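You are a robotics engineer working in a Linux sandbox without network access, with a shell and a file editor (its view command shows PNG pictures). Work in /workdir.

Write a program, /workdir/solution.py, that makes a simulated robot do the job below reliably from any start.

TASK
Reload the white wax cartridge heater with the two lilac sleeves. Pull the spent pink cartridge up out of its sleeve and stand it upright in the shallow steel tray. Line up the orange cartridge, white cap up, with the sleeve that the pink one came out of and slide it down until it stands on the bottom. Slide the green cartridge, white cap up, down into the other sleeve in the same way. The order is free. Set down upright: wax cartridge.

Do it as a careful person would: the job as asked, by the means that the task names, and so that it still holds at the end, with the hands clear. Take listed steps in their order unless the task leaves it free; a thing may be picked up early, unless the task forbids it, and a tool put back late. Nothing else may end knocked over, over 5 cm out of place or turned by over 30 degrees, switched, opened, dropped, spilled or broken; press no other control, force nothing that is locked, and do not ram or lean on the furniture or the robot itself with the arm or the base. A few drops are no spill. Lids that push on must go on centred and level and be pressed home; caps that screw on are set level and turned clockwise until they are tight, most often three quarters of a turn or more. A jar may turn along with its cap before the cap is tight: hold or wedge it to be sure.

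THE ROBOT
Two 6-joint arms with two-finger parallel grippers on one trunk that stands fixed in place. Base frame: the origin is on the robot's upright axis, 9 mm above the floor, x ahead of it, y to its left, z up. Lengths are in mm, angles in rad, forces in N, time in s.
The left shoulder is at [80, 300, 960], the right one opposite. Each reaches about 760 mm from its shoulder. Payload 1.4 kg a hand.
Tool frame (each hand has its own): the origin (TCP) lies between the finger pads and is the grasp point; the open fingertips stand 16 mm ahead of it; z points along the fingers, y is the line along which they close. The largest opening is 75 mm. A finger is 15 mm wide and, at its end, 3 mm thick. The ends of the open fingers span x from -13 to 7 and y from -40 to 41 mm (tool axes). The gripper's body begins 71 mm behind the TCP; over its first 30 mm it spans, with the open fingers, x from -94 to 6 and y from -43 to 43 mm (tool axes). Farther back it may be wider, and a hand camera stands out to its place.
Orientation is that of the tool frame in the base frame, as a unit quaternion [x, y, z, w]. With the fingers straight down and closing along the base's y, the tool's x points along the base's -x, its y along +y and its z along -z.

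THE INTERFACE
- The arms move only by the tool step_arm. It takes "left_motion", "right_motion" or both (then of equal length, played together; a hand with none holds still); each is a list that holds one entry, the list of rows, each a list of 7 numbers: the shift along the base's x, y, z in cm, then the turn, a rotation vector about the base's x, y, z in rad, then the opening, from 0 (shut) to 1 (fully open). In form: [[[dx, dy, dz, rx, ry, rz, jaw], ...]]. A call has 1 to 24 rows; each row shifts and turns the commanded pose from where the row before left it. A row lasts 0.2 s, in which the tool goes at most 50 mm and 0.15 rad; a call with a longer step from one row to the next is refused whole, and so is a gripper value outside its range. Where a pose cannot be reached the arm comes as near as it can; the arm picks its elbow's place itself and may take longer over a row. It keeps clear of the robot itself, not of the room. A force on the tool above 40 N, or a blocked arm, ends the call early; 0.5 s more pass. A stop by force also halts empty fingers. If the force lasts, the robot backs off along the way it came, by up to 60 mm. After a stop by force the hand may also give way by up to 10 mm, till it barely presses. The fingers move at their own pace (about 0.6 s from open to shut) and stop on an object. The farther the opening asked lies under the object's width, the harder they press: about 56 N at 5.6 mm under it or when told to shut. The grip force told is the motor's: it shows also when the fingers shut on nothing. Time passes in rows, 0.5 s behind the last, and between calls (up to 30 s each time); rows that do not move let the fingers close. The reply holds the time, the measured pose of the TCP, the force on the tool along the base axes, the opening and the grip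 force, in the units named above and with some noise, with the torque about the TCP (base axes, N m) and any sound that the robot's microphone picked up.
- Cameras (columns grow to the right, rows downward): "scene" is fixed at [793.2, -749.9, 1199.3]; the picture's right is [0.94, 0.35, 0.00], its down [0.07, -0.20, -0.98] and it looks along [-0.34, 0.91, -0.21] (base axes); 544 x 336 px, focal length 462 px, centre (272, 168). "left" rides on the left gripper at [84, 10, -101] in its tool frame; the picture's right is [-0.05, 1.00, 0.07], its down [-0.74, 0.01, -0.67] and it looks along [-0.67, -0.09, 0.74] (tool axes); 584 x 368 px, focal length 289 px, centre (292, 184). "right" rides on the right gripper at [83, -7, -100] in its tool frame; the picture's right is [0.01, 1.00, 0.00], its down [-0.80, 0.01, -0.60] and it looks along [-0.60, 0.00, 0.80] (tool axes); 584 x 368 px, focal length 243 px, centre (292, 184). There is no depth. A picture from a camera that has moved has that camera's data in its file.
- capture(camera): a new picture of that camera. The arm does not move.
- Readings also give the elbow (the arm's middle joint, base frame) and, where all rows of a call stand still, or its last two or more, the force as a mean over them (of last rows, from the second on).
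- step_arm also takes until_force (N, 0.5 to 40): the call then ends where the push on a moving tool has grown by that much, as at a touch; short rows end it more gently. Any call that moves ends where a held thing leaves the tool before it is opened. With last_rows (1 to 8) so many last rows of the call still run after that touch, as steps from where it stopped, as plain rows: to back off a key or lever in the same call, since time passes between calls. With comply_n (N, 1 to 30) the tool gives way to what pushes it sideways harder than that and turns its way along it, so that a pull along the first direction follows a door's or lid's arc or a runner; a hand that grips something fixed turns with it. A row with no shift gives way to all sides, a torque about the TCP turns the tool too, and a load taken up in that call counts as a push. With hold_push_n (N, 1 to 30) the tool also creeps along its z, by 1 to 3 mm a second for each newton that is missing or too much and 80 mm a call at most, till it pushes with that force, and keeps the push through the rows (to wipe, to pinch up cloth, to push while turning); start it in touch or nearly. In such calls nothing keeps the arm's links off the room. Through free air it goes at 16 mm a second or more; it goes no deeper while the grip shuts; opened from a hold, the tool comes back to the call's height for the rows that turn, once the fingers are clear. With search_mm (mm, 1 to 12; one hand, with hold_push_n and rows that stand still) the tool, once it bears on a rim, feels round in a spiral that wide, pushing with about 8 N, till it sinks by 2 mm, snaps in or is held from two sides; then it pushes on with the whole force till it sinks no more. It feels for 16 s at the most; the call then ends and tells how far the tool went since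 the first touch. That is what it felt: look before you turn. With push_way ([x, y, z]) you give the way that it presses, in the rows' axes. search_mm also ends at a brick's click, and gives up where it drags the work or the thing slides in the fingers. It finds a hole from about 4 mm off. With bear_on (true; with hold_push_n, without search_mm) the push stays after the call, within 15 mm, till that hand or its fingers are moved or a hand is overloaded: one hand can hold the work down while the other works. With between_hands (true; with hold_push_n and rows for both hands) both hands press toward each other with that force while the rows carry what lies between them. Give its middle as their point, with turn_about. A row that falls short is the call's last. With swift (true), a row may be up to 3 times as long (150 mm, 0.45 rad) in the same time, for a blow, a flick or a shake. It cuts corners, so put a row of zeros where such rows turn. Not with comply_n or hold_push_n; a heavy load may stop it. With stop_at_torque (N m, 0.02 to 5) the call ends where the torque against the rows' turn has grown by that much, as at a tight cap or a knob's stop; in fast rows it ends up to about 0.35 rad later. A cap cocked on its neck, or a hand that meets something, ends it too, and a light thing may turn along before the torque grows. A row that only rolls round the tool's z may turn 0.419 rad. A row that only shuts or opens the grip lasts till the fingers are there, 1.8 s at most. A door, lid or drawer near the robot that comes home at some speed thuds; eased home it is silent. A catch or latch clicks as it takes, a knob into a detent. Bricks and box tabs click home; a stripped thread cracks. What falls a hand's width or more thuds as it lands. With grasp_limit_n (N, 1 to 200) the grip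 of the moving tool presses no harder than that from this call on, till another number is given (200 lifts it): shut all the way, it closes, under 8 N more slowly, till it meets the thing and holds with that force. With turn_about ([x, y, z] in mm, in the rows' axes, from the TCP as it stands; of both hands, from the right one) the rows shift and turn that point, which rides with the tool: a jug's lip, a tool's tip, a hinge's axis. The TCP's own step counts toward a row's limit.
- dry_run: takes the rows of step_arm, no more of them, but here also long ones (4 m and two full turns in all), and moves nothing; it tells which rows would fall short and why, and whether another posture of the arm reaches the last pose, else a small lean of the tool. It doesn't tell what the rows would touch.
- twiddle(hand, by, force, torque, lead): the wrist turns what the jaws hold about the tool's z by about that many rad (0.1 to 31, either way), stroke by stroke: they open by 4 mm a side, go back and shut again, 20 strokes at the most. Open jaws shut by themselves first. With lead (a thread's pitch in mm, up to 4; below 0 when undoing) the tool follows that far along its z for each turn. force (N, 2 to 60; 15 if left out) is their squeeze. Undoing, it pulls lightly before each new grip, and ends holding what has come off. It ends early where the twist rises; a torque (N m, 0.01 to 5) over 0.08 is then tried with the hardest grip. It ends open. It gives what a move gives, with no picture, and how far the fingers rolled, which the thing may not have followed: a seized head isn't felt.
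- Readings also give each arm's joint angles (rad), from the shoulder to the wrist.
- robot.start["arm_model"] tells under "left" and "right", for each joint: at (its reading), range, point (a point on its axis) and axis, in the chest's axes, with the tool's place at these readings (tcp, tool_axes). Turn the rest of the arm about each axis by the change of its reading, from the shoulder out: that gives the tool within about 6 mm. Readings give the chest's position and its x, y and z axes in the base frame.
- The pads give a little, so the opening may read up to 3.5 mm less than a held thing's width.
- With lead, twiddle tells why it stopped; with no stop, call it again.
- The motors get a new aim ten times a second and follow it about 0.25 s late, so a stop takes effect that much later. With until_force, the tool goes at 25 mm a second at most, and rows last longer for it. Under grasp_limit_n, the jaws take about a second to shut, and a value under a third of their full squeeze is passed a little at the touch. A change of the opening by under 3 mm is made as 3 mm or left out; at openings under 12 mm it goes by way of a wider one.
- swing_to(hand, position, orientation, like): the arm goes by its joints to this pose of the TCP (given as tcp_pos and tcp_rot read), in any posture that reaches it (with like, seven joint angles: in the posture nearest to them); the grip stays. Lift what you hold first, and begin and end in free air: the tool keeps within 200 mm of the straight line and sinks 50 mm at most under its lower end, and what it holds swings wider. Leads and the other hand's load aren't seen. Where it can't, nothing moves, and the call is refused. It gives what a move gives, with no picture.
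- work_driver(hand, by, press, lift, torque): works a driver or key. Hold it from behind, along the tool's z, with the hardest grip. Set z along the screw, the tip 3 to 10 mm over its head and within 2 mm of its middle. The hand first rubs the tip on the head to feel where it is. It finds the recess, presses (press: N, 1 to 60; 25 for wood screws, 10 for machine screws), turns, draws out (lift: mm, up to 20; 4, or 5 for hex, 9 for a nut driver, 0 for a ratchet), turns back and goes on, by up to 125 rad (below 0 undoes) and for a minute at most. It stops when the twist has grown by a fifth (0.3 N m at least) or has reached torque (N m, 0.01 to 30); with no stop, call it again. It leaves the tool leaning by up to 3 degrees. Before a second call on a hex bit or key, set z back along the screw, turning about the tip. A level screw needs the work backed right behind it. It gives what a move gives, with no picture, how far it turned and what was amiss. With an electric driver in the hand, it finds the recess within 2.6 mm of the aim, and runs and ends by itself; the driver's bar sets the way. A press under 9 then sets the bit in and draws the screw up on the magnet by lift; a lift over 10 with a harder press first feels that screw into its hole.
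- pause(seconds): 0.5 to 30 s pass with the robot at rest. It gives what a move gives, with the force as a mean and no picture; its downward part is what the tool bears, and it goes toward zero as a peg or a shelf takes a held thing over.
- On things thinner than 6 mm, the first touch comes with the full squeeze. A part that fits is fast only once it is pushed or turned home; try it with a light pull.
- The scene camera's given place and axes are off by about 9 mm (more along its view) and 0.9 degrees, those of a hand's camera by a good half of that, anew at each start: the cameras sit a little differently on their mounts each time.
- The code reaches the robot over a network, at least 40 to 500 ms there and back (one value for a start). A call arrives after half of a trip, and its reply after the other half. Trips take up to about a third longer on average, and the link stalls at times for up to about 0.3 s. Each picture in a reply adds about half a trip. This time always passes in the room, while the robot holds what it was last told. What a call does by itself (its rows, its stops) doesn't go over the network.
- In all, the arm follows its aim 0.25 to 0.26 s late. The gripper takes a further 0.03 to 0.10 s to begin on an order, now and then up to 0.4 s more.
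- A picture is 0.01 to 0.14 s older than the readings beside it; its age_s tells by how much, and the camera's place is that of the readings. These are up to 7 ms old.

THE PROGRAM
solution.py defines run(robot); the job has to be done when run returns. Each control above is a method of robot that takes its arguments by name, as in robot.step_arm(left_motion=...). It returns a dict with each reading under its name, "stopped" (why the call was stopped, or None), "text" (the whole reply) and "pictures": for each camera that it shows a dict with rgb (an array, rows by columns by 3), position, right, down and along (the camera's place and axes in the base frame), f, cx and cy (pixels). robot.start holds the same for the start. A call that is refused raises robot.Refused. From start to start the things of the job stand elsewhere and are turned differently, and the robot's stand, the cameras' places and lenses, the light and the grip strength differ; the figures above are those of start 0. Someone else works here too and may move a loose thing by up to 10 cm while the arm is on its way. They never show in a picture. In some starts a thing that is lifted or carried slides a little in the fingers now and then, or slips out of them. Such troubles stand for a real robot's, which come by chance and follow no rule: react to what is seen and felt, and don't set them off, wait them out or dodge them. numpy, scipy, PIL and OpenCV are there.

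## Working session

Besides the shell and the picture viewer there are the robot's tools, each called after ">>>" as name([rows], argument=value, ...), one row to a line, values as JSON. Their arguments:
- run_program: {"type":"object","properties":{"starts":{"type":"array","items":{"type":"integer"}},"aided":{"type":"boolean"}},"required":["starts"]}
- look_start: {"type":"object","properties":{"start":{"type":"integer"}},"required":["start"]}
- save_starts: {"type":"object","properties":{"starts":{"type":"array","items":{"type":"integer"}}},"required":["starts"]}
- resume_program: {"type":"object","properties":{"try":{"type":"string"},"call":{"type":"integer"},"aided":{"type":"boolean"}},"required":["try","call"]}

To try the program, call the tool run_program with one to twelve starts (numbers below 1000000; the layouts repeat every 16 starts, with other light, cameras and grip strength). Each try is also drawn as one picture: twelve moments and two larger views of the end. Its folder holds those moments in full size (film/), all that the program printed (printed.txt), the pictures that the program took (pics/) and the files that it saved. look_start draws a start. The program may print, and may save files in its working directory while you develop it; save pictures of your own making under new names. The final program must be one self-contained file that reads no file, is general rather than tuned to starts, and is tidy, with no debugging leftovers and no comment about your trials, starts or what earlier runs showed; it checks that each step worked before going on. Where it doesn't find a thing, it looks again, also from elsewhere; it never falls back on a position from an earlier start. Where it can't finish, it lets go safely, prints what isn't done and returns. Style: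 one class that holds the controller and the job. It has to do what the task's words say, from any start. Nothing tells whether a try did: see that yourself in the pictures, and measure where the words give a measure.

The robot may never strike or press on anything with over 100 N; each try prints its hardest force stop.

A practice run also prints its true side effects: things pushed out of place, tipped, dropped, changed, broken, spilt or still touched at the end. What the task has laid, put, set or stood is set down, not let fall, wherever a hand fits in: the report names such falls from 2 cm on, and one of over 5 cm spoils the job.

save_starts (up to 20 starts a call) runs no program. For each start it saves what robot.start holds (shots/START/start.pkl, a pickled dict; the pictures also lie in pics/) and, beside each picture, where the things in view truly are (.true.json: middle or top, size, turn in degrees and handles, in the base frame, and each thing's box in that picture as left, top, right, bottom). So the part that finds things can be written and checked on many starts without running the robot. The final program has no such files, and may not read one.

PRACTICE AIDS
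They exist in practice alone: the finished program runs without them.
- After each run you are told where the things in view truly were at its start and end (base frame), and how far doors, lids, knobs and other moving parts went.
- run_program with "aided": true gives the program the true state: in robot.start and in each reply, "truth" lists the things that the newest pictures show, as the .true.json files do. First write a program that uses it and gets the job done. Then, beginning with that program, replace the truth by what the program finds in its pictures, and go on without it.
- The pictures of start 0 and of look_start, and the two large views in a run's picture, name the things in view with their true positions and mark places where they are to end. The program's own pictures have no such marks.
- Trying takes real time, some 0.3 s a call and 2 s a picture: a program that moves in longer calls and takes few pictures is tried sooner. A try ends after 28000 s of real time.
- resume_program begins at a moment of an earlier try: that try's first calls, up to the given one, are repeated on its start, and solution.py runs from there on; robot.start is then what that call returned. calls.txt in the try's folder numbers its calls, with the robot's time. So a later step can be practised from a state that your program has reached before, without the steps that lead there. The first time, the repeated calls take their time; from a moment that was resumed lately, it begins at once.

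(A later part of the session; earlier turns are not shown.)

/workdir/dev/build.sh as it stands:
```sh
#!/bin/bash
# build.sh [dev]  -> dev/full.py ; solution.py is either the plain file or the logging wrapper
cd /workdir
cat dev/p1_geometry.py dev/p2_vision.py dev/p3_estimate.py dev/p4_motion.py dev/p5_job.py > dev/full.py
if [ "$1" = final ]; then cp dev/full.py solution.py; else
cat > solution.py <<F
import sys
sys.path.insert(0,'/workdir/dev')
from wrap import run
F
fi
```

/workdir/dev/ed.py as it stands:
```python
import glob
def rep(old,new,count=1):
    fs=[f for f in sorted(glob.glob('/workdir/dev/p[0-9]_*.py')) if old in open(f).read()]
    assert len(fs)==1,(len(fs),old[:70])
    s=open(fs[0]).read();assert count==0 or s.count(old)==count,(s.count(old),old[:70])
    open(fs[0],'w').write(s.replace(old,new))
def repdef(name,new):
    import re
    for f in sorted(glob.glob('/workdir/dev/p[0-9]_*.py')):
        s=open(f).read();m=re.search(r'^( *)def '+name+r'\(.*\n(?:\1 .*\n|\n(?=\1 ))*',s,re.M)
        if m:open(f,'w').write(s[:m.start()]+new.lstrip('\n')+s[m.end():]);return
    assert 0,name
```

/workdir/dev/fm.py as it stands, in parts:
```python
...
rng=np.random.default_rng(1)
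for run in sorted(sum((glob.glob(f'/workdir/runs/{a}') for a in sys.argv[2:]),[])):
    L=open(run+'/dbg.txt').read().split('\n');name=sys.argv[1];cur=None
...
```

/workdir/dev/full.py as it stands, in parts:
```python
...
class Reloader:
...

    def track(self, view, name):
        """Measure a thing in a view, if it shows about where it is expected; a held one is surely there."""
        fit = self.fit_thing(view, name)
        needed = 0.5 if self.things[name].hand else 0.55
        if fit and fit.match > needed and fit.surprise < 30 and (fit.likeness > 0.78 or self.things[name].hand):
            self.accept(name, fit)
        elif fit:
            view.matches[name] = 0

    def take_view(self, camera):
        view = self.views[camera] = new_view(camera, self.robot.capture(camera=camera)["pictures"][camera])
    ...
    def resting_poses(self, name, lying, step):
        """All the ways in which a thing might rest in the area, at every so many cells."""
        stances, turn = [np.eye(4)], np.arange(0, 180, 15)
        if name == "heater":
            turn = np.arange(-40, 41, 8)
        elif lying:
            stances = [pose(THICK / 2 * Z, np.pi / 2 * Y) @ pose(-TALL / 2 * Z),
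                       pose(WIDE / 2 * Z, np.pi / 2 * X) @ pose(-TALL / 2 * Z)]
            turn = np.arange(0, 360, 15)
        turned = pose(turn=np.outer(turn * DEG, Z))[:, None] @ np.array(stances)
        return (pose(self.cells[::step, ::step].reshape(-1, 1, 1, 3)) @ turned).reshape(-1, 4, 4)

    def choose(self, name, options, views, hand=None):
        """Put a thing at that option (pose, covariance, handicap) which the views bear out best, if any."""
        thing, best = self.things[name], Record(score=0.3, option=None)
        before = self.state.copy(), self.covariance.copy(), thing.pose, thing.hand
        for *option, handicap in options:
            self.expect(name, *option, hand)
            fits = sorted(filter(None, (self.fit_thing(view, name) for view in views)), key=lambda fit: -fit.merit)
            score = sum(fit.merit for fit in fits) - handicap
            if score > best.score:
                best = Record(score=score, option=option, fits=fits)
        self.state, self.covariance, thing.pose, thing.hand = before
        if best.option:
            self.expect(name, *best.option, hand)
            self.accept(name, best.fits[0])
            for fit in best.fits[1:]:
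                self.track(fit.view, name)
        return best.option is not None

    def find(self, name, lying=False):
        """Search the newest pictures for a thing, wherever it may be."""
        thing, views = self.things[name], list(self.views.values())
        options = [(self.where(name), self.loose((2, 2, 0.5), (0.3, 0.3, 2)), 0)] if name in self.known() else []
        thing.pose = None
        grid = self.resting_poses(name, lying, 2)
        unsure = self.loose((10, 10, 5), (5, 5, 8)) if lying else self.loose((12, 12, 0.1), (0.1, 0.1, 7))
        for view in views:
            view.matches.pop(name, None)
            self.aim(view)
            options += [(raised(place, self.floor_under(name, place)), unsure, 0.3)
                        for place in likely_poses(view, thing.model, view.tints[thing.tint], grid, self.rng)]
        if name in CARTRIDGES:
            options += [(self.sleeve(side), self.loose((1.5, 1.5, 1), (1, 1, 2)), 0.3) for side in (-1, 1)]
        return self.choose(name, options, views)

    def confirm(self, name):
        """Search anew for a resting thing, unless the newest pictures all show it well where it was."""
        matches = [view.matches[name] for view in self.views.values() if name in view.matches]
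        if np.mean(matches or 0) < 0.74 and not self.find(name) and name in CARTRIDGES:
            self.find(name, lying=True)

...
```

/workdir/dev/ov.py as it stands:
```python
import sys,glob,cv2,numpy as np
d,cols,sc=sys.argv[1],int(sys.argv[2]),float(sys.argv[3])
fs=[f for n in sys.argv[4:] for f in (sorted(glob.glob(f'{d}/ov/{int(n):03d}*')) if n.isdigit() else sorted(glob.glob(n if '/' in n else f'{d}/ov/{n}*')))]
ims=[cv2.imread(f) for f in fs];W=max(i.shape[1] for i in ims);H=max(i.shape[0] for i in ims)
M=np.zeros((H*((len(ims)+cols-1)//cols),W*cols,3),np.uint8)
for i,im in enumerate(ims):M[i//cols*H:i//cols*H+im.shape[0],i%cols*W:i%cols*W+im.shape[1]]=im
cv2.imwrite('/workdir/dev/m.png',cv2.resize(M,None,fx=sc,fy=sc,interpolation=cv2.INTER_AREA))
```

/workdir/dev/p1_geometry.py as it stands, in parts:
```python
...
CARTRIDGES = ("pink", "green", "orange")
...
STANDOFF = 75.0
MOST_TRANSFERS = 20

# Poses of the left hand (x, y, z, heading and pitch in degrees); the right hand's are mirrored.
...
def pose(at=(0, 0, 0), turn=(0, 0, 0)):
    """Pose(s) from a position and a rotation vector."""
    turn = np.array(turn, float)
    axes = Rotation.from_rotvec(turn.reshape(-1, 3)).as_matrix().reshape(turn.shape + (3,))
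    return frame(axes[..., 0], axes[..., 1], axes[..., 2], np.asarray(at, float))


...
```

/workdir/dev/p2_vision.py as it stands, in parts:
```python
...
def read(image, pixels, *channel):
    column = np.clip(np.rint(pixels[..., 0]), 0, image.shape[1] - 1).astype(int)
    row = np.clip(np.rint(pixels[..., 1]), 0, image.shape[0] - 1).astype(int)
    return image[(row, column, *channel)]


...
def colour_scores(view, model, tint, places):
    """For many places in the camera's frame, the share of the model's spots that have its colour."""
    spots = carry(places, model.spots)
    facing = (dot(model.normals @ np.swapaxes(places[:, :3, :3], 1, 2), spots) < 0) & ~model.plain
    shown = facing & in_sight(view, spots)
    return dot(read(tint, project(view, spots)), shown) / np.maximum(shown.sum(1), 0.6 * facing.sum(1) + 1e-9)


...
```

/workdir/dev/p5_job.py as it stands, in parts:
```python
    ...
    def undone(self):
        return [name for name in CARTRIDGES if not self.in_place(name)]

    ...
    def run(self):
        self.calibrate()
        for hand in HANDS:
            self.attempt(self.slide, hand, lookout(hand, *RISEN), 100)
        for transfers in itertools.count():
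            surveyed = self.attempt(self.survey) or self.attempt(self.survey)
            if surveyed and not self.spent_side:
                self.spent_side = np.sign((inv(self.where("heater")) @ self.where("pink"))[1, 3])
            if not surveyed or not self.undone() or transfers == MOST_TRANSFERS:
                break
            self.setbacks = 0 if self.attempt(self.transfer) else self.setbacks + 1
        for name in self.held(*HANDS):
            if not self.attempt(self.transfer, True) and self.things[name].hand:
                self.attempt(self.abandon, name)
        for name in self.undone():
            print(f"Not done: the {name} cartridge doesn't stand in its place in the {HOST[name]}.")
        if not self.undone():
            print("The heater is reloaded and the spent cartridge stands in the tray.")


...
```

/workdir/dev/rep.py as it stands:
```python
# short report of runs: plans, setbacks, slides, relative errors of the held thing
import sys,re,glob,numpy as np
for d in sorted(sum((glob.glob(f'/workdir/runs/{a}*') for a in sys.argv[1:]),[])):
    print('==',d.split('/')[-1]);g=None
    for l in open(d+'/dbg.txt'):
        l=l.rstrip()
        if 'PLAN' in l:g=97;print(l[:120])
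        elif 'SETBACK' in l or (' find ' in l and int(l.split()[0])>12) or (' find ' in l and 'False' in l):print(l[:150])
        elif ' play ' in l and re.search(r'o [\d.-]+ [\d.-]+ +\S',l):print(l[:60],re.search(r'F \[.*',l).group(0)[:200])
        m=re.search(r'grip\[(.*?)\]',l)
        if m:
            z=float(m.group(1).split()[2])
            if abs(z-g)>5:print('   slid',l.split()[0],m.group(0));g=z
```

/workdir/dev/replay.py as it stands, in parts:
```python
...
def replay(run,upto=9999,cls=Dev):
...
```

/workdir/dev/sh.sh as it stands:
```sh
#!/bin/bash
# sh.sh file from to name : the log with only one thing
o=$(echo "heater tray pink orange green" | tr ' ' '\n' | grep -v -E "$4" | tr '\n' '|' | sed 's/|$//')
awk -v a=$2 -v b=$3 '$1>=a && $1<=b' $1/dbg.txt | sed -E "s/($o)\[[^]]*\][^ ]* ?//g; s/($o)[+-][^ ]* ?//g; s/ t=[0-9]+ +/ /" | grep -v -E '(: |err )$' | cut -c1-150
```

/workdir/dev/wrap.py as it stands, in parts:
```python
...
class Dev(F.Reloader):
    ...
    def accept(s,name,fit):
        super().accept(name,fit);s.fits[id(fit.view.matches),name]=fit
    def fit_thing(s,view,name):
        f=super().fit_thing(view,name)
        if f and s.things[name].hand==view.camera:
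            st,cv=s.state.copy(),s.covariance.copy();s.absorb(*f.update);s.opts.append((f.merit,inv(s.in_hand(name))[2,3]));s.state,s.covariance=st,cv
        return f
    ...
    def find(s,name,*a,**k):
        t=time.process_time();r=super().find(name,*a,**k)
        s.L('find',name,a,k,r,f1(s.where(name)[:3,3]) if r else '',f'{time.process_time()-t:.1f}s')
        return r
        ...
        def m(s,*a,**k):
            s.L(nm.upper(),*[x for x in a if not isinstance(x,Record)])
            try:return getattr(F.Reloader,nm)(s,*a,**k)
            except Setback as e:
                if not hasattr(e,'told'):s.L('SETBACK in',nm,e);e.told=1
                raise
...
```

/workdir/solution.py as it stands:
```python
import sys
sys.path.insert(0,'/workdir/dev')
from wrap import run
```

View /workdir/dev/m.png

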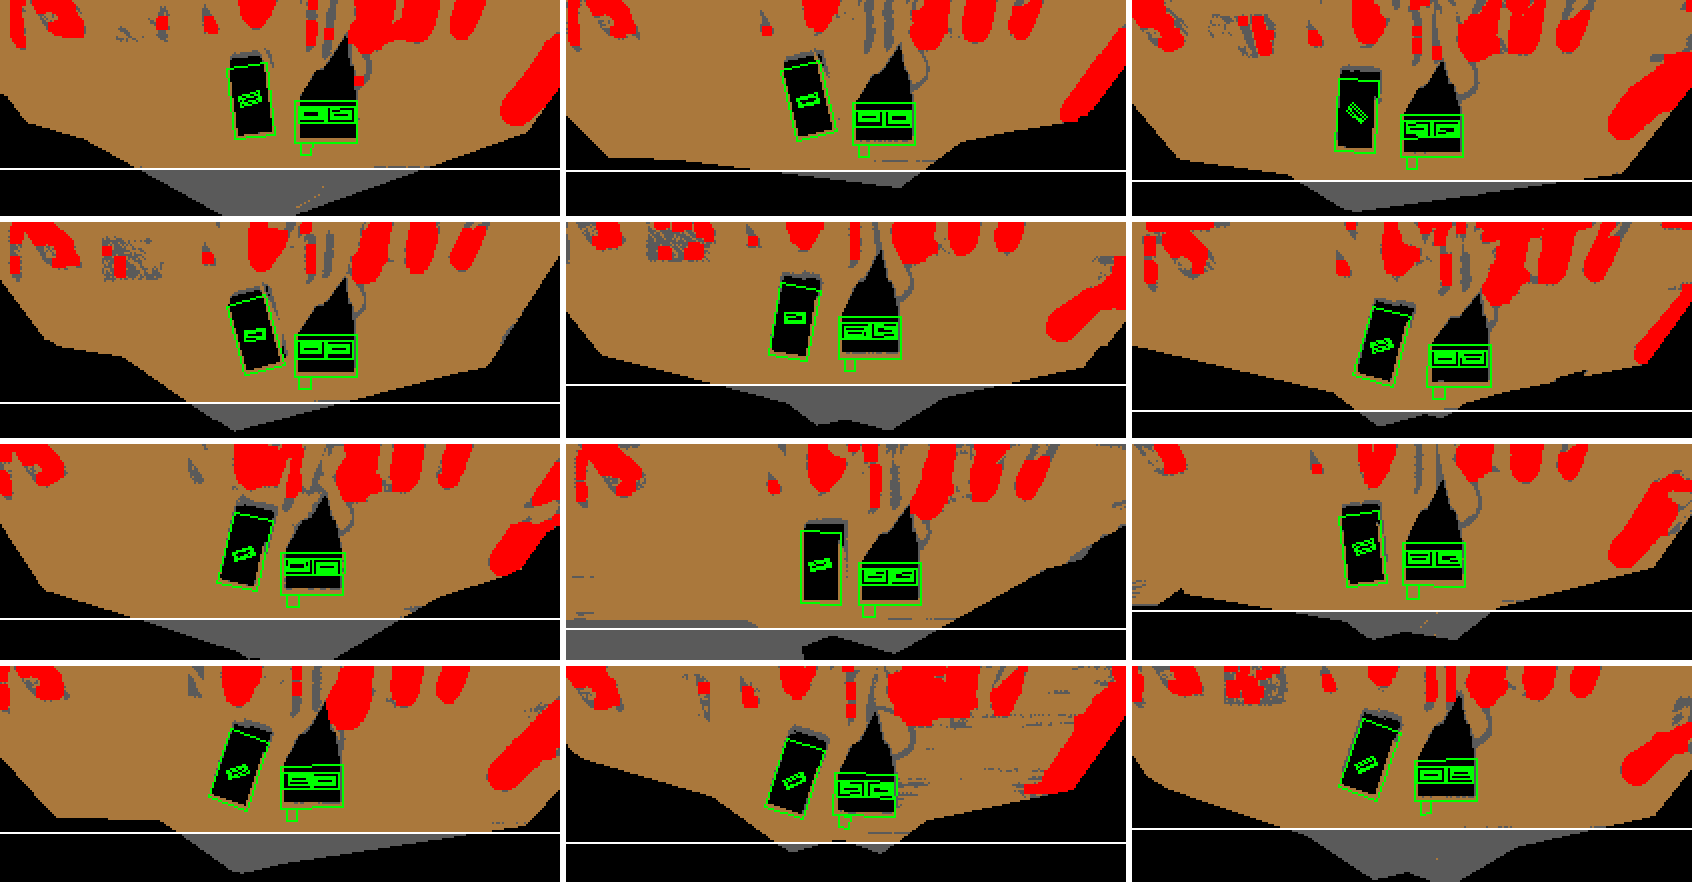

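>>> run_program(starts=[216,217,221,222], aided=true)

```text
start 216: the program ran to its end; ended at 451 s after 258 calls; force stops 0; side effects: honey cartridge on the floor; honey cartridge was dropped, not set down; picture: runs/014_start216/film.png
truly, at the start (base frame, mm): rose wax cartridge middle [600.0, -99.0, 992.0], turned -92.0 degrees; kidney tray top [640.0, 52.0, 870.0], turned 6.0 degrees; honey wax cartridge middle [660.0, 220.0, 934.0], turned 70.0 degrees; aloe wax cartridge middle [644.0, -343.0, 934.0], turned -118.0 degrees; right cartridge sleeve top [598.0, -171.0, 925.0], turned -92.0 degrees; wax cartridge heater middle [584.0, -135.0, 933.0], turned -92.0 degrees; kidney tray middle [640.0, 52.0, 877.0], turned 6.0 degrees; wax cartridge heater cord middle [751.0, -193.0, 882.0]; water jug middle [597.0, -636.0, 930.0], turned 88.0 degrees; teal mask bowl middle [799.0, -248.0, 900.0], turned -56.0 degrees; top tool drawer middle [670.0, 43.0, 713.0], slid to 0.0 (shut 0.0, open 336.0); open clay mask pot middle [815.0, -371.0, 887.0], turned -92.0 degrees; silicone practice pad middle [826.0, 329.0, 874.0], turned -92.0 degrees
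truly, at the end (base frame, mm): rose wax cartridge middle [623.0, 50.0, 938.0], turned -74.0 degrees; kidney tray top [640.0, 52.0, 870.0], turned 6.0 degrees; left cartridge sleeve top [600.0, -99.0, 925.0], turned -91.0 degrees; aloe wax cartridge middle [597.0, -170.0, 992.0], turned -92.0 degrees; right cartridge sleeve top [598.0, -171.0, 925.0], turned -91.0 degrees; wax cartridge heater switch middle [520.0, -83.0, 893.0], turned to -0.0 degrees (shut 0.0, open 50.0); wax cartridge heater middle [584.0, -134.0, 933.0], turned -91.0 degrees; kidney tray middle [640.0, 52.0, 877.0], turned 6.0 degrees
truly, parts that move: top tool drawer slides from 0 (shut) to 336 (open) mm: 0 at the start, 0 to 0 on the way, 0 at the end; wax cartridge heater switch turns from 0 (shut) to 50 (open) degrees: -0 at the start, -0 to -0 on the way, -0 at the end; ultrasonic skin scrubber power button slides from 0 (shut) to 4 (open) mm: -0 at the start, -0 to -0 on the way, -0 at the end; wax tin heater dial turns from 0 (shut) to 180 (open) degrees: 0 at the start, 0 to 0 on the way, 0 at the end
Setback: no way found to move: orange.
Setback: no way found to move: orange.
Setback: no way found to move: orange.
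Setback: no way found to move: orange.
Setback: no way found to move: orange.
Setback: no way found to move: orange.
Setback: no way found to move: orange.
Setback: no way found to move: orange.
Setback: no way found to move: orange.
Setback: no way found to move: orange.
Setback: no way found to move: orange.
Setback: no way found to move: orange.
Setback: no way found to move: orange.
Setback: no way found to move: orange.
Setback: no way found to move: orange.
Setback: no way found to move: orange.
Setback: no way found to move: orange.
Not done: the orange cartridge doesn't stand in its place in the heater.

start 217: the program ran to its end; ended at 652 s after 342 calls; force stops 0; side effects: none; picture: runs/014_start217/film.png
truly, at the start (base frame, mm): rose wax cartridge middle [592.0, -96.0, 976.0], turned -93.0 degrees; kidney tray top [643.0, 53.0, 855.0], turned 10.0 degrees; honey wax cartridge middle [521.0, 294.0, 918.0], turned -7.0 degrees; left cartridge sleeve top [592.0, -96.0, 910.0], turned -93.0 degrees; aloe wax cartridge middle [629.0, -378.0, 918.0], turned 28.0 degrees; wax cartridge heater middle [575.0, -131.0, 918.0], turned -93.0 degrees; wax cartridge heater switch middle [513.0, -78.0, 877.0], turned to -0.0 degrees (shut 0.0, open 50.0); wax cartridge heater cord middle [739.0, -196.0, 864.0]; water jug middle [574.0, -632.0, 914.0], turned 87.0 degrees; teal mask bowl middle [790.0, -252.0, 884.0], turned 7.0 degrees; open clay mask pot middle [799.0, -374.0, 872.0], turned -93.0 degrees; kidney tray middle [643.0, 53.0, 862.0], turned 10.0 degrees; wax bead cup middle [793.0, -484.0, 894.0], turned -3.0 degrees
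truly, at the end (base frame, mm): rose wax cartridge middle [635.0, 52.0, 922.0], turned -80.0 degrees; kidney tray top [643.0, 53.0, 855.0], turned 10.0 degrees; honey wax cartridge middle [520.0, 154.0, 863.0], turned -78.0 degrees; left cartridge sleeve top [592.0, -96.0, 910.0], turned -93.0 degrees; aloe wax cartridge middle [591.0, -168.0, 976.0], turned 87.0 degrees; right cartridge sleeve top [588.0, -168.0, 910.0], turned -93.0 degrees; wax cartridge heater switch middle [513.0, -78.0, 877.0], turned to -0.0 degrees (shut 0.0, open 50.0); wax cartridge heater middle [575.0, -131.0, 918.0], turned -93.0 degrees; kidney tray middle [643.0, 53.0, 862.0], turned 10.0 degrees
truly, parts that move: wax cartridge heater switch turns from 0 (shut) to 50 (open) degrees: -0 at the start, -0 to -0 on the way, -0 at the end; ultrasonic skin scrubber power button slides from 0 (shut) to 4 (open) mm: -0 at the start, -0 to -0 on the way, -0 at the end; top tool drawer slides from 0 (shut) to 336 (open) mm: 0 at the start, 0 to 0 on the way, 0 at the end; bench scale tare button slides from 0 (shut) to 2 (open) mm: -0 at the start, -0 to -0 on the way, -0 at the end; second tool drawer slides from 0 (shut) to 336 (open) mm: 0 at the start, 0 to 0 on the way, 0 at the end
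Setback: the orange cartridge isn't in front of the fingers.
Setback: the orange cartridge isn't in front of the fingers.
Setback: the orange cartridge isn't in front of the fingers.
Setback: not where it was: orange.
Setback: no way found to move: orange.
Setback: no way found to move: orange.
Setback: no way found to move: orange.
Setback: not where it was: orange.
Setback: no way found to move: orange.
Setback: no way found to move: orange.
Setback: no way found to move: orange.
Setback: not where it was: orange.
Setback: no way found to move: orange.
Setback: no way found to move: orange.
Setback: no way found to move: orange.
Setback: not where it was: orange.
Setback: no way found to move: orange.
Not done: the orange cartridge doesn't stand in its place in the heater.

start 221: the program ran to its end; ended at 434 s after 258 calls; force stops 0; side effects: none; picture: runs/014_start221/film.png
truly, at the start (base frame, mm): rose wax cartridge middle [554.0, -100.0, 977.0], turned -92.0 degrees; kidney tray top [591.0, 56.0, 855.0], turned -17.0 degrees; honey wax cartridge middle [631.0, 226.0, 919.0], turned 147.0 degrees; left cartridge sleeve top [554.0, -100.0, 910.0], turned -92.0 degrees; aloe wax cartridge middle [465.0, -389.0, 919.0], turned -122.0 degrees; right cartridge sleeve top [552.0, -172.0, 910.0], turned -92.0 degrees; wax cartridge heater switch middle [474.0, -83.0, 878.0], turned to -0.0 degrees (shut 0.0, open 50.0); wax cartridge heater middle [537.0, -135.0, 918.0], turned -92.0 degrees; kidney tray middle [591.0, 56.0, 862.0], turned -17.0 degrees; silicone practice pad middle [781.0, 328.0, 859.0], turned -92.0 degrees; top tool drawer middle [624.0, 42.0, 697.0], slid to 0.0 (shut 0.0, open 336.0); ultrasonic skin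 scrubber middle [773.0, 148.0, 929.0], turned -92.0 degrees; water jug middle [549.0, -636.0, 915.0], turned 88.0 degrees; wax cartridge heater cord middle [707.0, -186.0, 875.0]; teal mask bowl middle [725.0, -242.0, 885.0], turned 33.0 degrees
truly, at the end (base frame, mm): rose wax cartridge middle [596.0, 59.0, 923.0], turned -78.0 degrees; kidney tray top [591.0, 56.0, 855.0], turned -17.0 degrees; honey wax cartridge middle [480.0, 162.0, 863.0], turned 122.0 degrees; left cartridge sleeve top [554.0, -100.0, 910.0], turned -92.0 degrees; aloe wax cartridge middle [554.0, -169.0, 977.0], turned -92.0 degrees; right cartridge sleeve top [552.0, -172.0, 910.0], turned -92.0 degrees; wax cartridge heater switch middle [474.0, -83.0, 878.0], turned to -0.0 degrees (shut 0.0, open 50.0); wax cartridge heater middle [537.0, -135.0, 918.0], turned -92.0 degrees; kidney tray middle [591.0, 56.0, 862.0], turned -17.0 degrees; wax cartridge heater cord middle [707.0, -186.0, 875.0]
truly, parts that move: wax cartridge heater switch turns from 0 (shut) to 50 (open) degrees: -0 at the start, -0 to -0 on the way, -0 at the end; top tool drawer slides from 0 (shut) to 336 (open) mm: 0 at the start, 0 to 0 on the way, 0 at the end; ultrasonic skin scrubber power button slides from 0 (shut) to 4 (open) mm: -0 at the start, -0 to -0 on the way, -0 at the end; wax tin heater dial turns from 0 (shut) to 180 (open) degrees: 0 at the start, 0 to 0 on the way, 0 at the end
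Setback: no way found to move: orange.
Setback: no way found to move: orange.
Setback: no way found to move: orange.
Setback: no way found to move: orange.
Setback: no way found to move: orange.
Setback: no way found to move: orange.
Setback: no way found to move: orange.
Setback: no way found to move: orange.
Setback: no way found to move: orange.
Setback: no way found to move: orange.
Setback: no way found to move: orange.
Setback: no way found to move: orange.
Setback: no way found to move: orange.
Setback: no way found to move: orange.
Setback: no way found to move: orange.
Setback: no way found to move: orange.
Setback: no way found to move: orange.
Not done: the orange cartridge doesn't stand in its place in the heater.

start 222: the program ran to its end; ended at 515 s after 297 calls; force stops 0; side effects: none; picture: runs/014_start222/film.png
truly, at the start (base frame, mm): rose wax cartridge middle [593.0, -75.0, 985.0], turned -92.0 degrees; kidney tray top [635.0, 56.0, 863.0], turned -15.0 degrees; honey wax cartridge middle [731.0, 214.0, 927.0], turned -105.0 degrees; left cartridge sleeve top [593.0, -75.0, 918.0], turned -92.0 degrees; aloe wax cartridge middle [591.0, -269.0, 927.0], turned 98.0 degrees; right cartridge sleeve top [590.0, -147.0, 918.0], turned -92.0 degrees; wax cartridge heater middle [576.0, -110.0, 926.0], turned -92.0 degrees; kidney tray middle [635.0, 56.0, 870.0], turned -15.0 degrees; wax cartridge heater cord middle [745.0, -168.0, 879.0]; teal mask bowl middle [784.0, -227.0, 893.0], turned -40.0 degrees; top tool drawer middle [665.0, 66.0, 705.0], slid to 0.0 (shut 0.0, open 336.0); silicone practice pad middle [825.0, 350.0, 867.0], turned -92.0 degrees; ultrasonic skin scrubber middle [815.0, 170.0, 937.0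], turned -92.0 degrees
truly, at the end (base frame, mm): rose wax cartridge middle [630.0, 60.0, 931.0], turned -86.0 degrees; kidney tray top [635.0, 56.0, 863.0], turned -15.0 degrees; honey wax cartridge middle [520.0, 173.0, 871.0], turned -66.0 degrees; left cartridge sleeve top [593.0, -75.0, 918.0], turned -92.0 degrees; aloe wax cartridge middle [592.0, -147.0, 985.0], turned 87.0 degrees; right cartridge sleeve top [590.0, -147.0, 918.0], turned -92.0 degrees; wax cartridge heater switch middle [513.0, -58.0, 885.0], turned to -0.0 degrees (shut 0.0, open 50.0); wax cartridge heater middle [576.0, -110.0, 926.0], turned -92.0 degrees; kidney tray middle [635.0, 56.0, 870.0], turned -15.0 degrees
truly, parts that move: top tool drawer slides from 0 (shut) to 336 (open) mm: 0 at the start, 0 to 0 on the way, 0 at the end; wax cartridge heater switch turns from 0 (shut) to 50 (open) degrees: -0 at the start, -0 to -0 on the way, -0 at the end; ultrasonic skin scrubber power button slides from 0 (shut) to 4 (open) mm: -0 at the start, -0 to -0 on the way, -0 at the end
Setback: the orange cartridge can't reach its place as it sits in the fingers.
Setback: no way found to move: orange.
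Setback: no way found to move: orange.
Setback: no way found to move: orange.
Setback: no way found to move: orange.
Setback: no way found to move: orange.
Setback: no way found to move: orange.
Setback: no way found to move: orange.
Setback: no way found to move: orange.
Setback: no way found to move: orange.
Setback: no way found to move: orange.
Setback: no way found to move: orange.
Setback: no way found to move: orange.
Setback: no way found to move: orange.
Setback: no way found to move: orange.
Setback: no way found to move: orange.
Setback: no way found to move: orange.
Not done: the orange cartridge doesn't stand in its place in the heater.
```

```bash
cd /workdir/dev && python rep.py 014 | cut -c1-120 | awk '{k=$3 $4 $5 $6 $7} k!=p {print} {p=k}' | head -90
```

```text
 12 t=27 PLAN pink right w 50.0 pitch 25 from [610 -85 155] -1 to tray [625 64 100] 18 cost 1.08 1.7s
 63 t=90 PLAN green right w 50.0 pitch 32 from [659 -327 97] -25 to heater [609 -157 155] 0 cost 0.53 1.8s
114 t=150 PLAN orange left w 50.0 pitch 32 from [661 236 97] -18 to None [560 175 97] 30 cost 4.51 2.0s
150 t=192 PLAN topple
153 t=198   play l 3 at [530.4 160.3 100.3] off [-0.2 0.2 5. F [1 -0 -2] o 74.7 0.0  ['heard: thud, thud']
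159 t=209 find orange () {} False  2.9s
159 t=209 find orange () {'lying': True} True [608.8 -155.0 58.0] 8.7s
159 t=209 NOPLAN orange
162 t=209 find orange () {} True [608.7 -154.8 58.0] 2.8s
162 t=209 NOPLAN orange
165 t=209 find orange () {} True [608.4 -154.8 58.0] 2.8s
165 t=209 NOPLAN orange
168 t=209 find orange () {} True [608.3 -155.0 58.0] 2.9s
173 t=244 find heater () {} True [610.7 -121.7 0.0] 3.0s
173 t=244 find green () {} True [610.5 -157.6 57.5] 2.8s
173 t=244 find orange () {} True [611.6 -158.0 57.5] 2.7s
173 t=244 find tray () {} True [648.9 64.4 -0.0] 1.0s
173 t=244 find pink () {} True [631.7 62.9 3.0] 3.0s
178 t=263 find orange () {} True [611.4 -157.5 57.7] 2.6s
178 t=263 NOPLAN orange
183 t=273 find orange () {} True [610.9 -158.0 57.8] 2.8s
183 t=273 NOPLAN orange
186 t=273 find orange () {} True [610.8 -158.0 57.6] 2.7s
186 t=273 NOPLAN orange
189 t=273 find orange () {} True [610.7 -158.1 57.6] 2.8s
189 t=273 NOPLAN orange
192 t=273 find orange () {} True [610.8 -158.0 57.5] 2.7s
197 t=300 find heater () {} True [611.7 -119.7 0.0] 3.0s
197 t=300 find green () {} True [611.6 -155.5 57.3] 2.9s
197 t=300 find orange () {} True [612.6 -156.7 57.4] 2.7s
197 t=300 find tray () {} True [649.6 66.0 -0.0] 1.0s
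197 t=300 find pink () {} True [632.4 64.2 3.0] 3.0s
202 t=318 find orange () {} True [612.4 -156.0 57.7] 2.7s
202 t=318 NOPLAN orange
207 t=329 find orange () {} True [611.9 -156.5 57.6] 2.9s
207 t=329 NOPLAN orange
210 t=329 find orange () {} True [611.7 -156.6 57.5] 2.8s
210 t=329 NOPLAN orange
213 t=329 find orange () {} True [611.6 -156.5 57.5] 3.0s
213 t=329 NOPLAN orange
216 t=329 find orange () {} True [611.5 -156.5 57.5] 2.8s
221 t=356 find heater () {} True [609.8 -121.0 0.0] 3.0s
221 t=356 find green () {} True [609.8 -157.0 57.4] 3.0s
221 t=356 find orange () {} True [610.7 -157.1 57.6] 3.0s
221 t=356 find tray () {} True [647.2 65.4 -0.0] 1.0s
221 t=356 find pink () {} True [629.6 63.6 3.0] 3.1s
226 t=375 find orange () {} True [610.5 -156.5 57.8] 2.8s
226 t=375 NOPLAN orange
231 t=386 find orange () {} True [610.1 -156.8 57.5] 3.2s
231 t=386 NOPLAN orange
234 t=386 find orange () {} True [609.9 -156.7 57.5] 2.9s
234 t=386 NOPLAN orange
237 t=386 find orange () {} True [609.6 -156.8 57.4] 3.1s
237 t=386 NOPLAN orange
240 t=386 find orange () {} True [609.4 -156.7 57.4] 2.9s
245 t=414 find heater () {} True [612.0 -119.8 0.0] 3.0s
245 t=414 find green () {} True [611.9 -155.8 57.5] 2.8s
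245 t=414 find orange () {} True [612.6 -156.6 57.9] 2.9s
245 t=414 find tray () {} True [649.0 66.7 -0.0] 1.0s
245 t=414 find pink () {} True [631.9 65.0 3.0] 3.1s
250 t=434 find orange () {} True [612.4 -155.9 57.9] 2.8s
250 t=434 NOPLAN orange
255 t=444 find orange () {} True [611.7 -156.3 57.6] 2.9s
255 t=444 NOPLAN orange
258 t=444 find orange () {} True [611.8 -156.3 57.5] 3.0s
== 014_start217
 12 t=28 PLAN pink right w 50.0 pitch 19 from [602 -62 155] -2 to tray [636 86 100] 13 cost 0.66 1.9s
 71 t=103 PLAN green right w 50.0 pitch 25 from [655 -344 97] -58 to heater [603 -137 155] -0 cost 1.72 1.9s
   slid 93 grip[2.9 -0.1 102.4]
126 t=177 PLAN orange left w 23.0 pitch 40 from [510 321 97] -4 to None [560 200 97] -45 cost 3.38 2.2s
156 t=218 PLAN topple
164 t=237 find orange () {} False  3.1s
164 t=237 find orange () {'lying': True} True [580.6 198.5 10.4] 9.6s
164 t=237 PLAN orange left w 50.0 pitch 25 from [487 173 20] 16 to None [530 242 97] 60 cost 5.24 4.7s
177 t=270 SETBACK in pick the orange cartridge isn't in front of the fingers
184 t=281 PLAN orange left w 50.0 pitch 25 from [487 174 21] 15 to None [530 242 97] 60 cost 5.12 4.6s
197 t=302 SETBACK in pick the orange cartridge isn't in front of the fingers
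204 t=313 PLAN orange left w 50.0 pitch 25 from [487 174 21] 14 to None [530 242 97] 60 cost 5.25 4.6s
216 t=332 SETBACK in pick the orange cartridge isn't in front of the fingers
228 t=349 find heater () {} True [602.4 -97.5 -0.0] 3.0s
228 t=349 find green () {} True [602.6 -133.5 58.0] 3.0s
228 t=349 find orange () {} True [404.7 -293.3 0.0] 2.9s
228 t=349 find tray () {} True [643.9 89.8 -0.0] 0.9s
228 t=349 find pink () {} True [637.2 87.8 3.0] 3.1s
233 t=368 find heater () {} True [601.5 -97.2 -0.2] 2.9s
233 t=368 find orange () {} True [404.1 -293.0 -0.1] 2.6s
233 t=368 PLAN orange right w 50.0 pitch 25 from [404 -293 97] 4 to heater [601 -62 155] 1 cost 2.66 1.7s
238 t=383 find orange () {} False  2.8s
238 t=383 find orange () {'lying': True} True [582.0 199.2 8.4] 9.4s
238 t=383 SETBACK in pick not where it was: orange
```

```bash
cd /workdir/dev && ./sh.sh ../runs/014_start217 164 177 orange | grep -v refr; grep -E '^228.*refr' ../runs/014_start217/dbg.txt | grep -o 'orange[^ ]*'; python rep.py 014_start221 014_start222 | grep -A5 topple | cut -c1-110; python ov.py ../runs/014_start217 2 0.7 162 168 172 173 176 177
```

```text
164 look 162l: orange-m0.38c0.35n34s3 
164 look 163r: orange-m0.40c0.35n23s2 
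164 look 164s: orange-m0.49c0.60n29s2 
164 err orange[32 0 57]y29t19/90 
164 find orange () {} False  3.1s
164 find orange () {'lying': True} True [580.6 198.5 10.4] 9.6s
164 err orange[5 -0 1]y-0t89/90 stand [3.0 7.0]
164 PLAN orange left w 50.0 pitch 25 from [487 173 20] 16 to None [530 242 97] 60 cost 5.24 4.7s
164 route right clear [237 237 249] via [349 -247 273 314 -346 285 300 -380 290]
165 play r 9 at [300.3 -380.9 289.6] off [0.6 0.1 -0.0] [0.2 0.5 -0.1] F [-1 4 -3] o 74.5 0.1  
165 PICK
165 route left clear [250 51 51] via [380 198 224 438 170 117 457 165 89]
166 play l 12 at [456.6 165.5 91.2] off [-0.9 0.8 1.5] [0.1 -0.3 -0.2] F [-5 3 -1] o 67.8 0.0  
169 look 167l: orange+m0.75c0.85n58s1 
169 look 169s: orange+m0.80c1.00n30s1 
169 err orange[5 1 0]y-0t89/90 
170 play l 4 at [468.8 167.8 65.7] off [1.1 -0.9 -0.2] [-0.1 -0.4 0.4] F [-1 -0 2] o 67.8 0.0  
171 play l 2 at [465.5 168.1 63.7] off [-1.9 -0.6 -2.3] [-0.1 0.6 -0.0] F [-4 1 -1] o 67.8 0.0  
172 play l 2 at [470.2 169.4 66.5] off [2.9 0.7 0.4] [-0.1 -0.5 0.1] F [1 -2 -1] o 67.8 0.0  
173 look 173l: orange+m0.70c0.70n68s3 
173 err orange[5 1 0]y0t90/90 
174 play l 5 at [485.7 174.0 23.8] off [-2.0 -0.7 2.9] [0.2 -0.2 -0.3] F [-1 1 2] o 67.8 0.0  
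175 play l 2 at [486.7 175.4 20.1] off [-0.6 0.7 -0.6] [0.2 0.2 0.0] F [-3 0 0] o 67.8 0.1  
176 look 176l: orange-m0.64c0.38n90s1 
176 err orange[5 1 0]y0t90/90 
177 look 177l: orange-m0.64c0.37n90s1 
177 err orange[5 1 0]y0t90/90 
177 SETBACK in pick the orange cartridge isn't in front of the fingers
177 LET_GO left 66.0
orange+m0.71c0.83n20s0
151 t=187 PLAN topple
159 t=203 find orange () {} True [556.2 -156.5 58.2] 2.8s
159 t=203 NOPLAN orange
162 t=203 find orange () {} True [556.5 -156.0 58.2] 2.8s
162 t=203 NOPLAN orange
165 t=203 find orange () {} True [556.6 -155.9 58.2] 3.1s
--
191 t=252 PLAN topple
200 t=272 find orange () {} True [589.2 -121.0 58.0] 3.0s
200 t=272 NOPLAN orange
203 t=272 find orange () {} True [589.4 -121.2 57.9] 2.9s
203 t=272 NOPLAN orange
206 t=272 find orange () {} True [589.4 -121.3 57.9] 2.9s
```

View /workdir/dev/m.png

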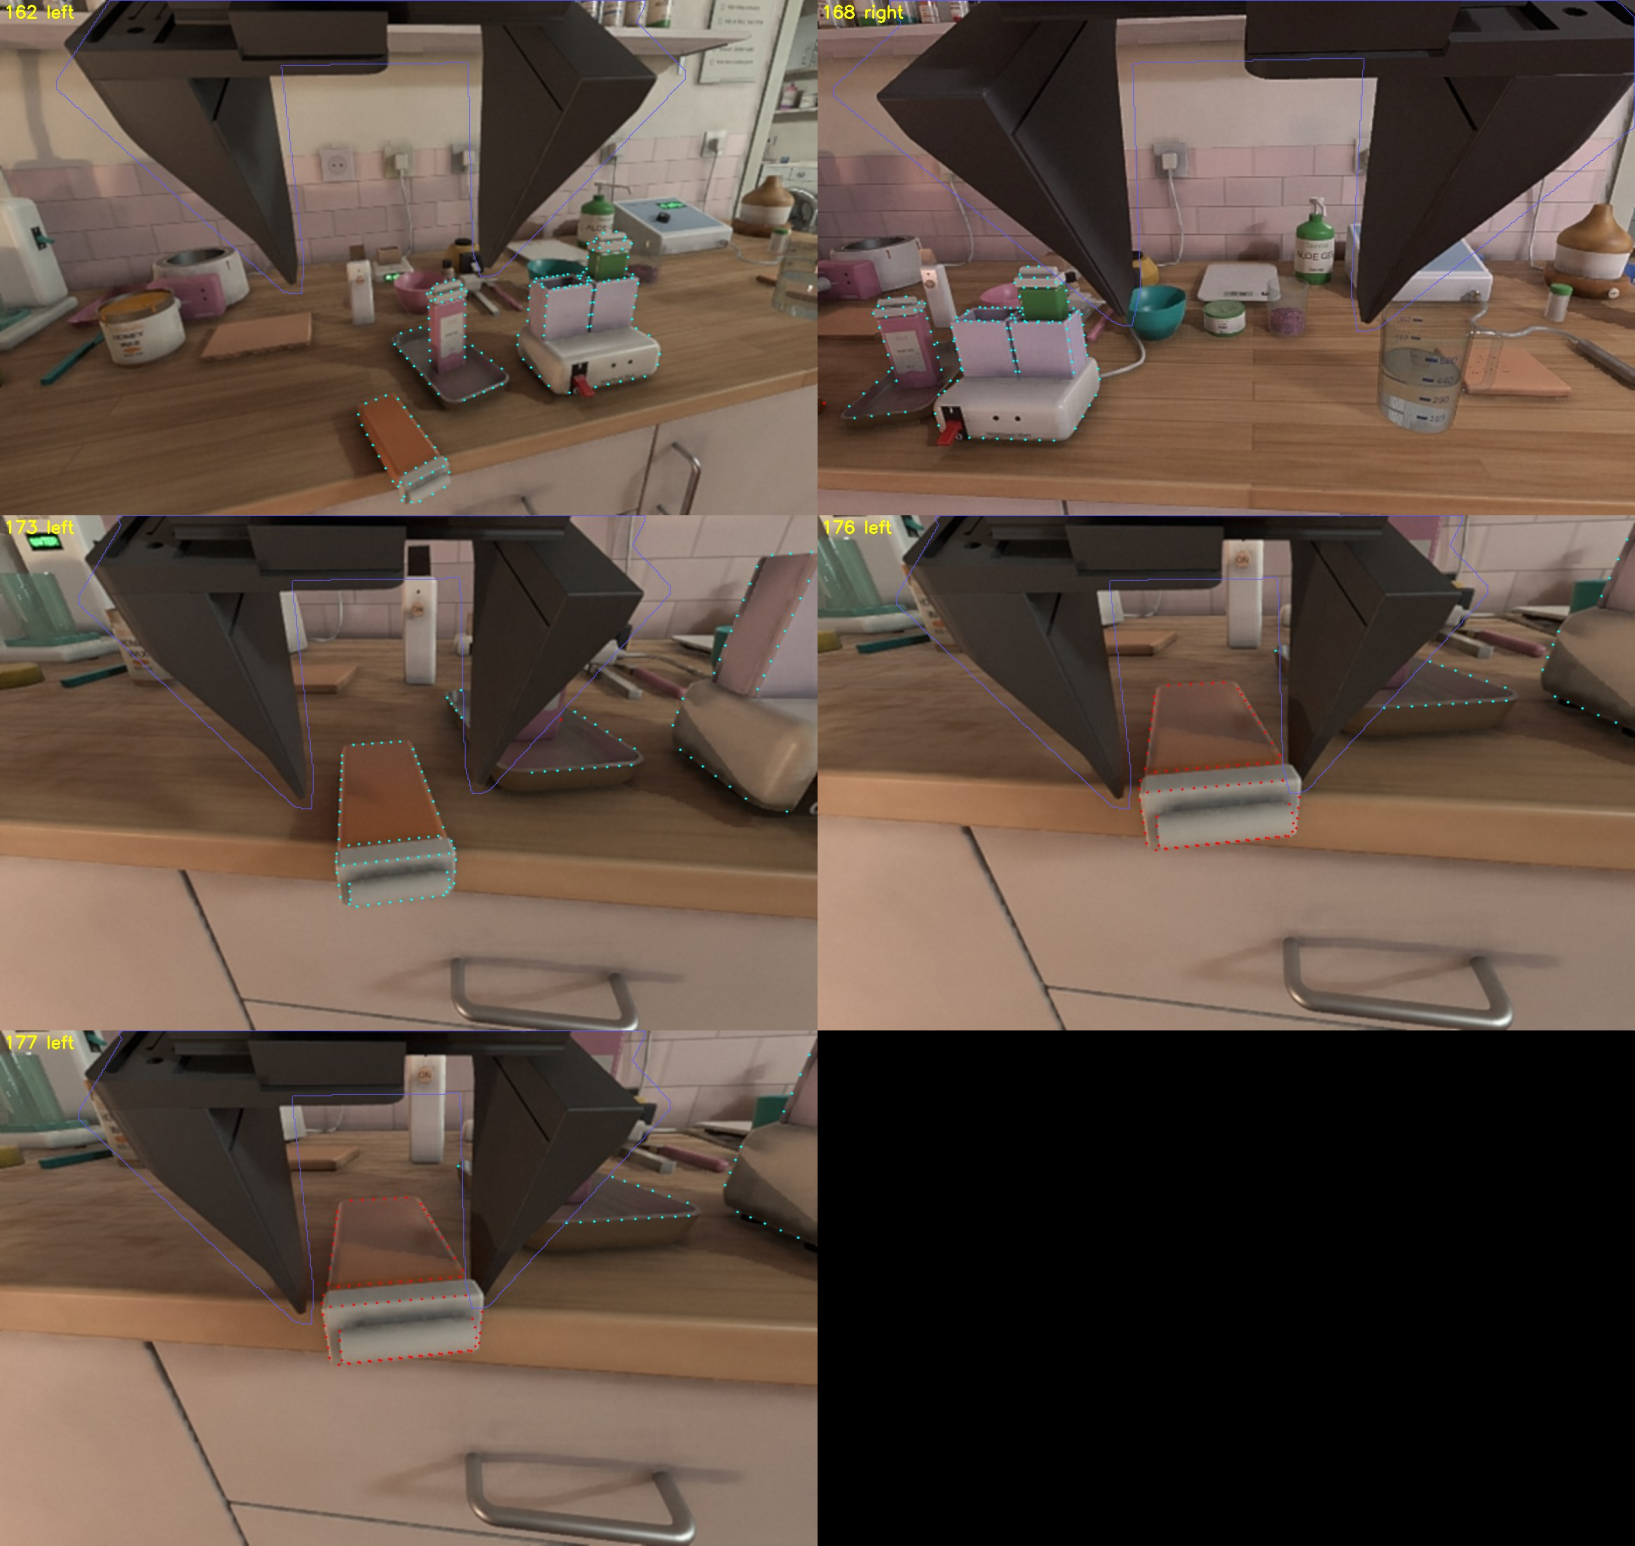

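```bash
cd /workdir/dev && python - <<'E'
from ed import *
repdef('track','''
    def track(self, view, name):
        """Measure a thing in a view, if it shows about where it is expected; a held one is surely there."""
        fit = self.fit_thing(view, name)
        if fit:
            view.matches[name] = 0
            alike = fit.match > 0.55 and fit.likeness > (0.7 if fit.count > 60 else 0.78)
            if fit.surprise < 30 and (alike or self.things[name].hand and fit.match > 0.5):
                self.accept(name, fit)
''')
rep('''        """Put a thing at that option (pose, covariance, handicap) which the views bear out best, if any."""''',
'''        """Put a thing at the option (pose, covariance, handicap) that scores best; gives its score or 0."""''')
rep("return best.option is not None","return best.score if best.option else 0")
rep('''        return self.choose(name, options, views)

''','''        places = np.array([place for place, _, _ in options]).reshape(-1, 4, 4)
        colour = [colour_scores(view, thing.model, view.tints[thing.tint], inv(view.pose) @ places) for view in views]
        return self.choose(name, itertools.compress(options, np.max(colour, 0) > 0.15), views)

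''')
rep('''        """Search the newest pictures for a thing, wherever it may be."""''','''        """Search the newest pictures for a thing, wherever it may be; tells how surely it was found."""''')
rep("if np.mean(matches or 0) < 0.74 and not self.find(name) and name in CARTRIDGES:","if np.mean(matches or 0) < 0.74 and self.find(name) < 1.5 and name in CARTRIDGES:")
rep('''        return (pose(self.cells[::step, ::step].reshape(-1, 1, 1, 3)) @ turned).reshape(-1, 4, 4)
''','''        cells = self.cells[::step, ::step]
        return (pose(cells[cells[..., 0] > self.counter_edge][:, None, None]) @ turned).reshape(-1, 4, 4)
''')
rep("might rest in the area","might rest on the counter")
rep("MOST_TRANSFERS = 20\n","MOST_TRANSFERS, MOST_SETBACKS_IN_A_ROW = 30, 10\n")
rep('''        for transfers in itertools.count():
''','''        for transfers in itertools.count():
''')
rep("if not surveyed or not self.undone() or transfers == MOST_TRANSFERS:","exhausted = transfers == MOST_TRANSFERS or self.setbacks == MOST_SETBACKS_IN_A_ROW\n            if not surveyed or not self.undone() or exhausted:")
E
sed -i "s/s.L('find',name,a,k,r,/s.L('find',name,a,k,f'{r:.1f}' if r else 'False',/" wrap.py
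./build.sh
cat > h2.py <<'E'
# first survey of recorded runs: scores of the finds
import sys,re;from replay import *
for run in sorted(sum((glob.glob(f'/workdir/runs/{a}') for a in sys.argv[1:]),[])):
    d=replay(run,8);t=open(d.out+'/dbg.txt').read()
    print(run[14:],*[m[0][0]+('L' if m[1] else '')+m[2] for m in re.findall(r"find (\w+) \(\) \{(.*?)\} (\S+)",t)],*re.findall(r'\w+-m\S+',t),flush=True)
E
export OMP_NUM_THREADS=1 OPENBLAS_NUM_THREADS=1
(python h2.py '012*' '007*' > /tmp/a.txt 2>&1 & python h2.py '00[89]*' '010*' > /tmp/b.txt 2>&1; wait); paste /tmp/a.txt /tmp/b.txt
```

```text
007_start0 h6.7 g5.7 o4.9 t5.2 p2.6	008_start2 h8.0 g4.5 o5.2 t5.8 p3.7
007_start1 h7.2 g4.1 o5.3 t5.6 p3.6	008_start3 h7.5 g4.1 o5.8 t5.7 p2.1
007_start2 h8.0 g4.6 o5.2 t5.7 p3.6	008_start4 h7.7 g5.3 o5.2 t5.6 p4.3
007_start5 h8.0 g3.6 o6.0 t6.2 p4.5	008_start6 h8.4 g5.2 o5.0 t6.0 p3.4
012_start200 h7.4 g4.4 o5.4 t5.7 p4.1	008_start7 h7.9 g4.9 o5.6 t6.0 p3.8
012_start201 h8.2 g5.5 o4.2 t6.2 p3.8	008_start8 h7.6 g4.6 o5.2 t5.5 p3.8
012_start202 h7.4 g4.1 o4.7 t5.2 p3.3	009_start10 h7.3 g6.2 o4.7 t5.5 p4.2
012_start203 h8.1 g4.1 o6.0 t6.4 p4.0	009_start11 h8.1 g5.4 o5.1 t5.8 p4.1
012_start204 h7.4 g3.0 o4.5 t5.3 p2.6	009_start12 h7.2 g3.7 o5.1 t5.5 p2.4
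012_start205 h7.8 g2.8 o5.6 t6.1 p3.7	009_start13 h7.7 g3.5 o6.3 t6.0 p3.4
012_start206 h7.4 g3.9 o4.4 t5.2 p2.3	009_start14 h7.9 g5.8 o5.3 t5.6 p3.2
012_start207 h8.0 g5.3 o4.7 t5.7 p3.9	009_start15 h7.8 g4.9 o4.6 t5.6 p4.3
012_start208 h7.8 g4.6 o5.0 t6.2 p3.7	009_start3 h7.6 g3.9 o5.8 t5.6 p2.0
012_start209 h7.7 g4.7 o5.2 t5.0 p2.6	009_start9 h8.2 g3.8 o5.6 t6.1 p4.0
012_start210 h8.0 g4.9 o5.3 t5.7 p4.5	010_start17 h7.6 g4.8 o5.4 t5.2 p2.4
012_start211 h7.5 g4.6 o5.3 t5.7 p2.7	010_start18 h6.7 g4.7 o4.8 t5.3 p3.0
	010_start20 h8.0 g5.0 o5.2 t5.5 p2.5
	010_start26 h7.9 g3.7 o5.3 t6.1 p2.3
	010_start30 h7.7 g4.7 o5.6 t5.5 p3.7
	010_start31 h8.3 g3.5 o4.9 t6.2 p2.1
```

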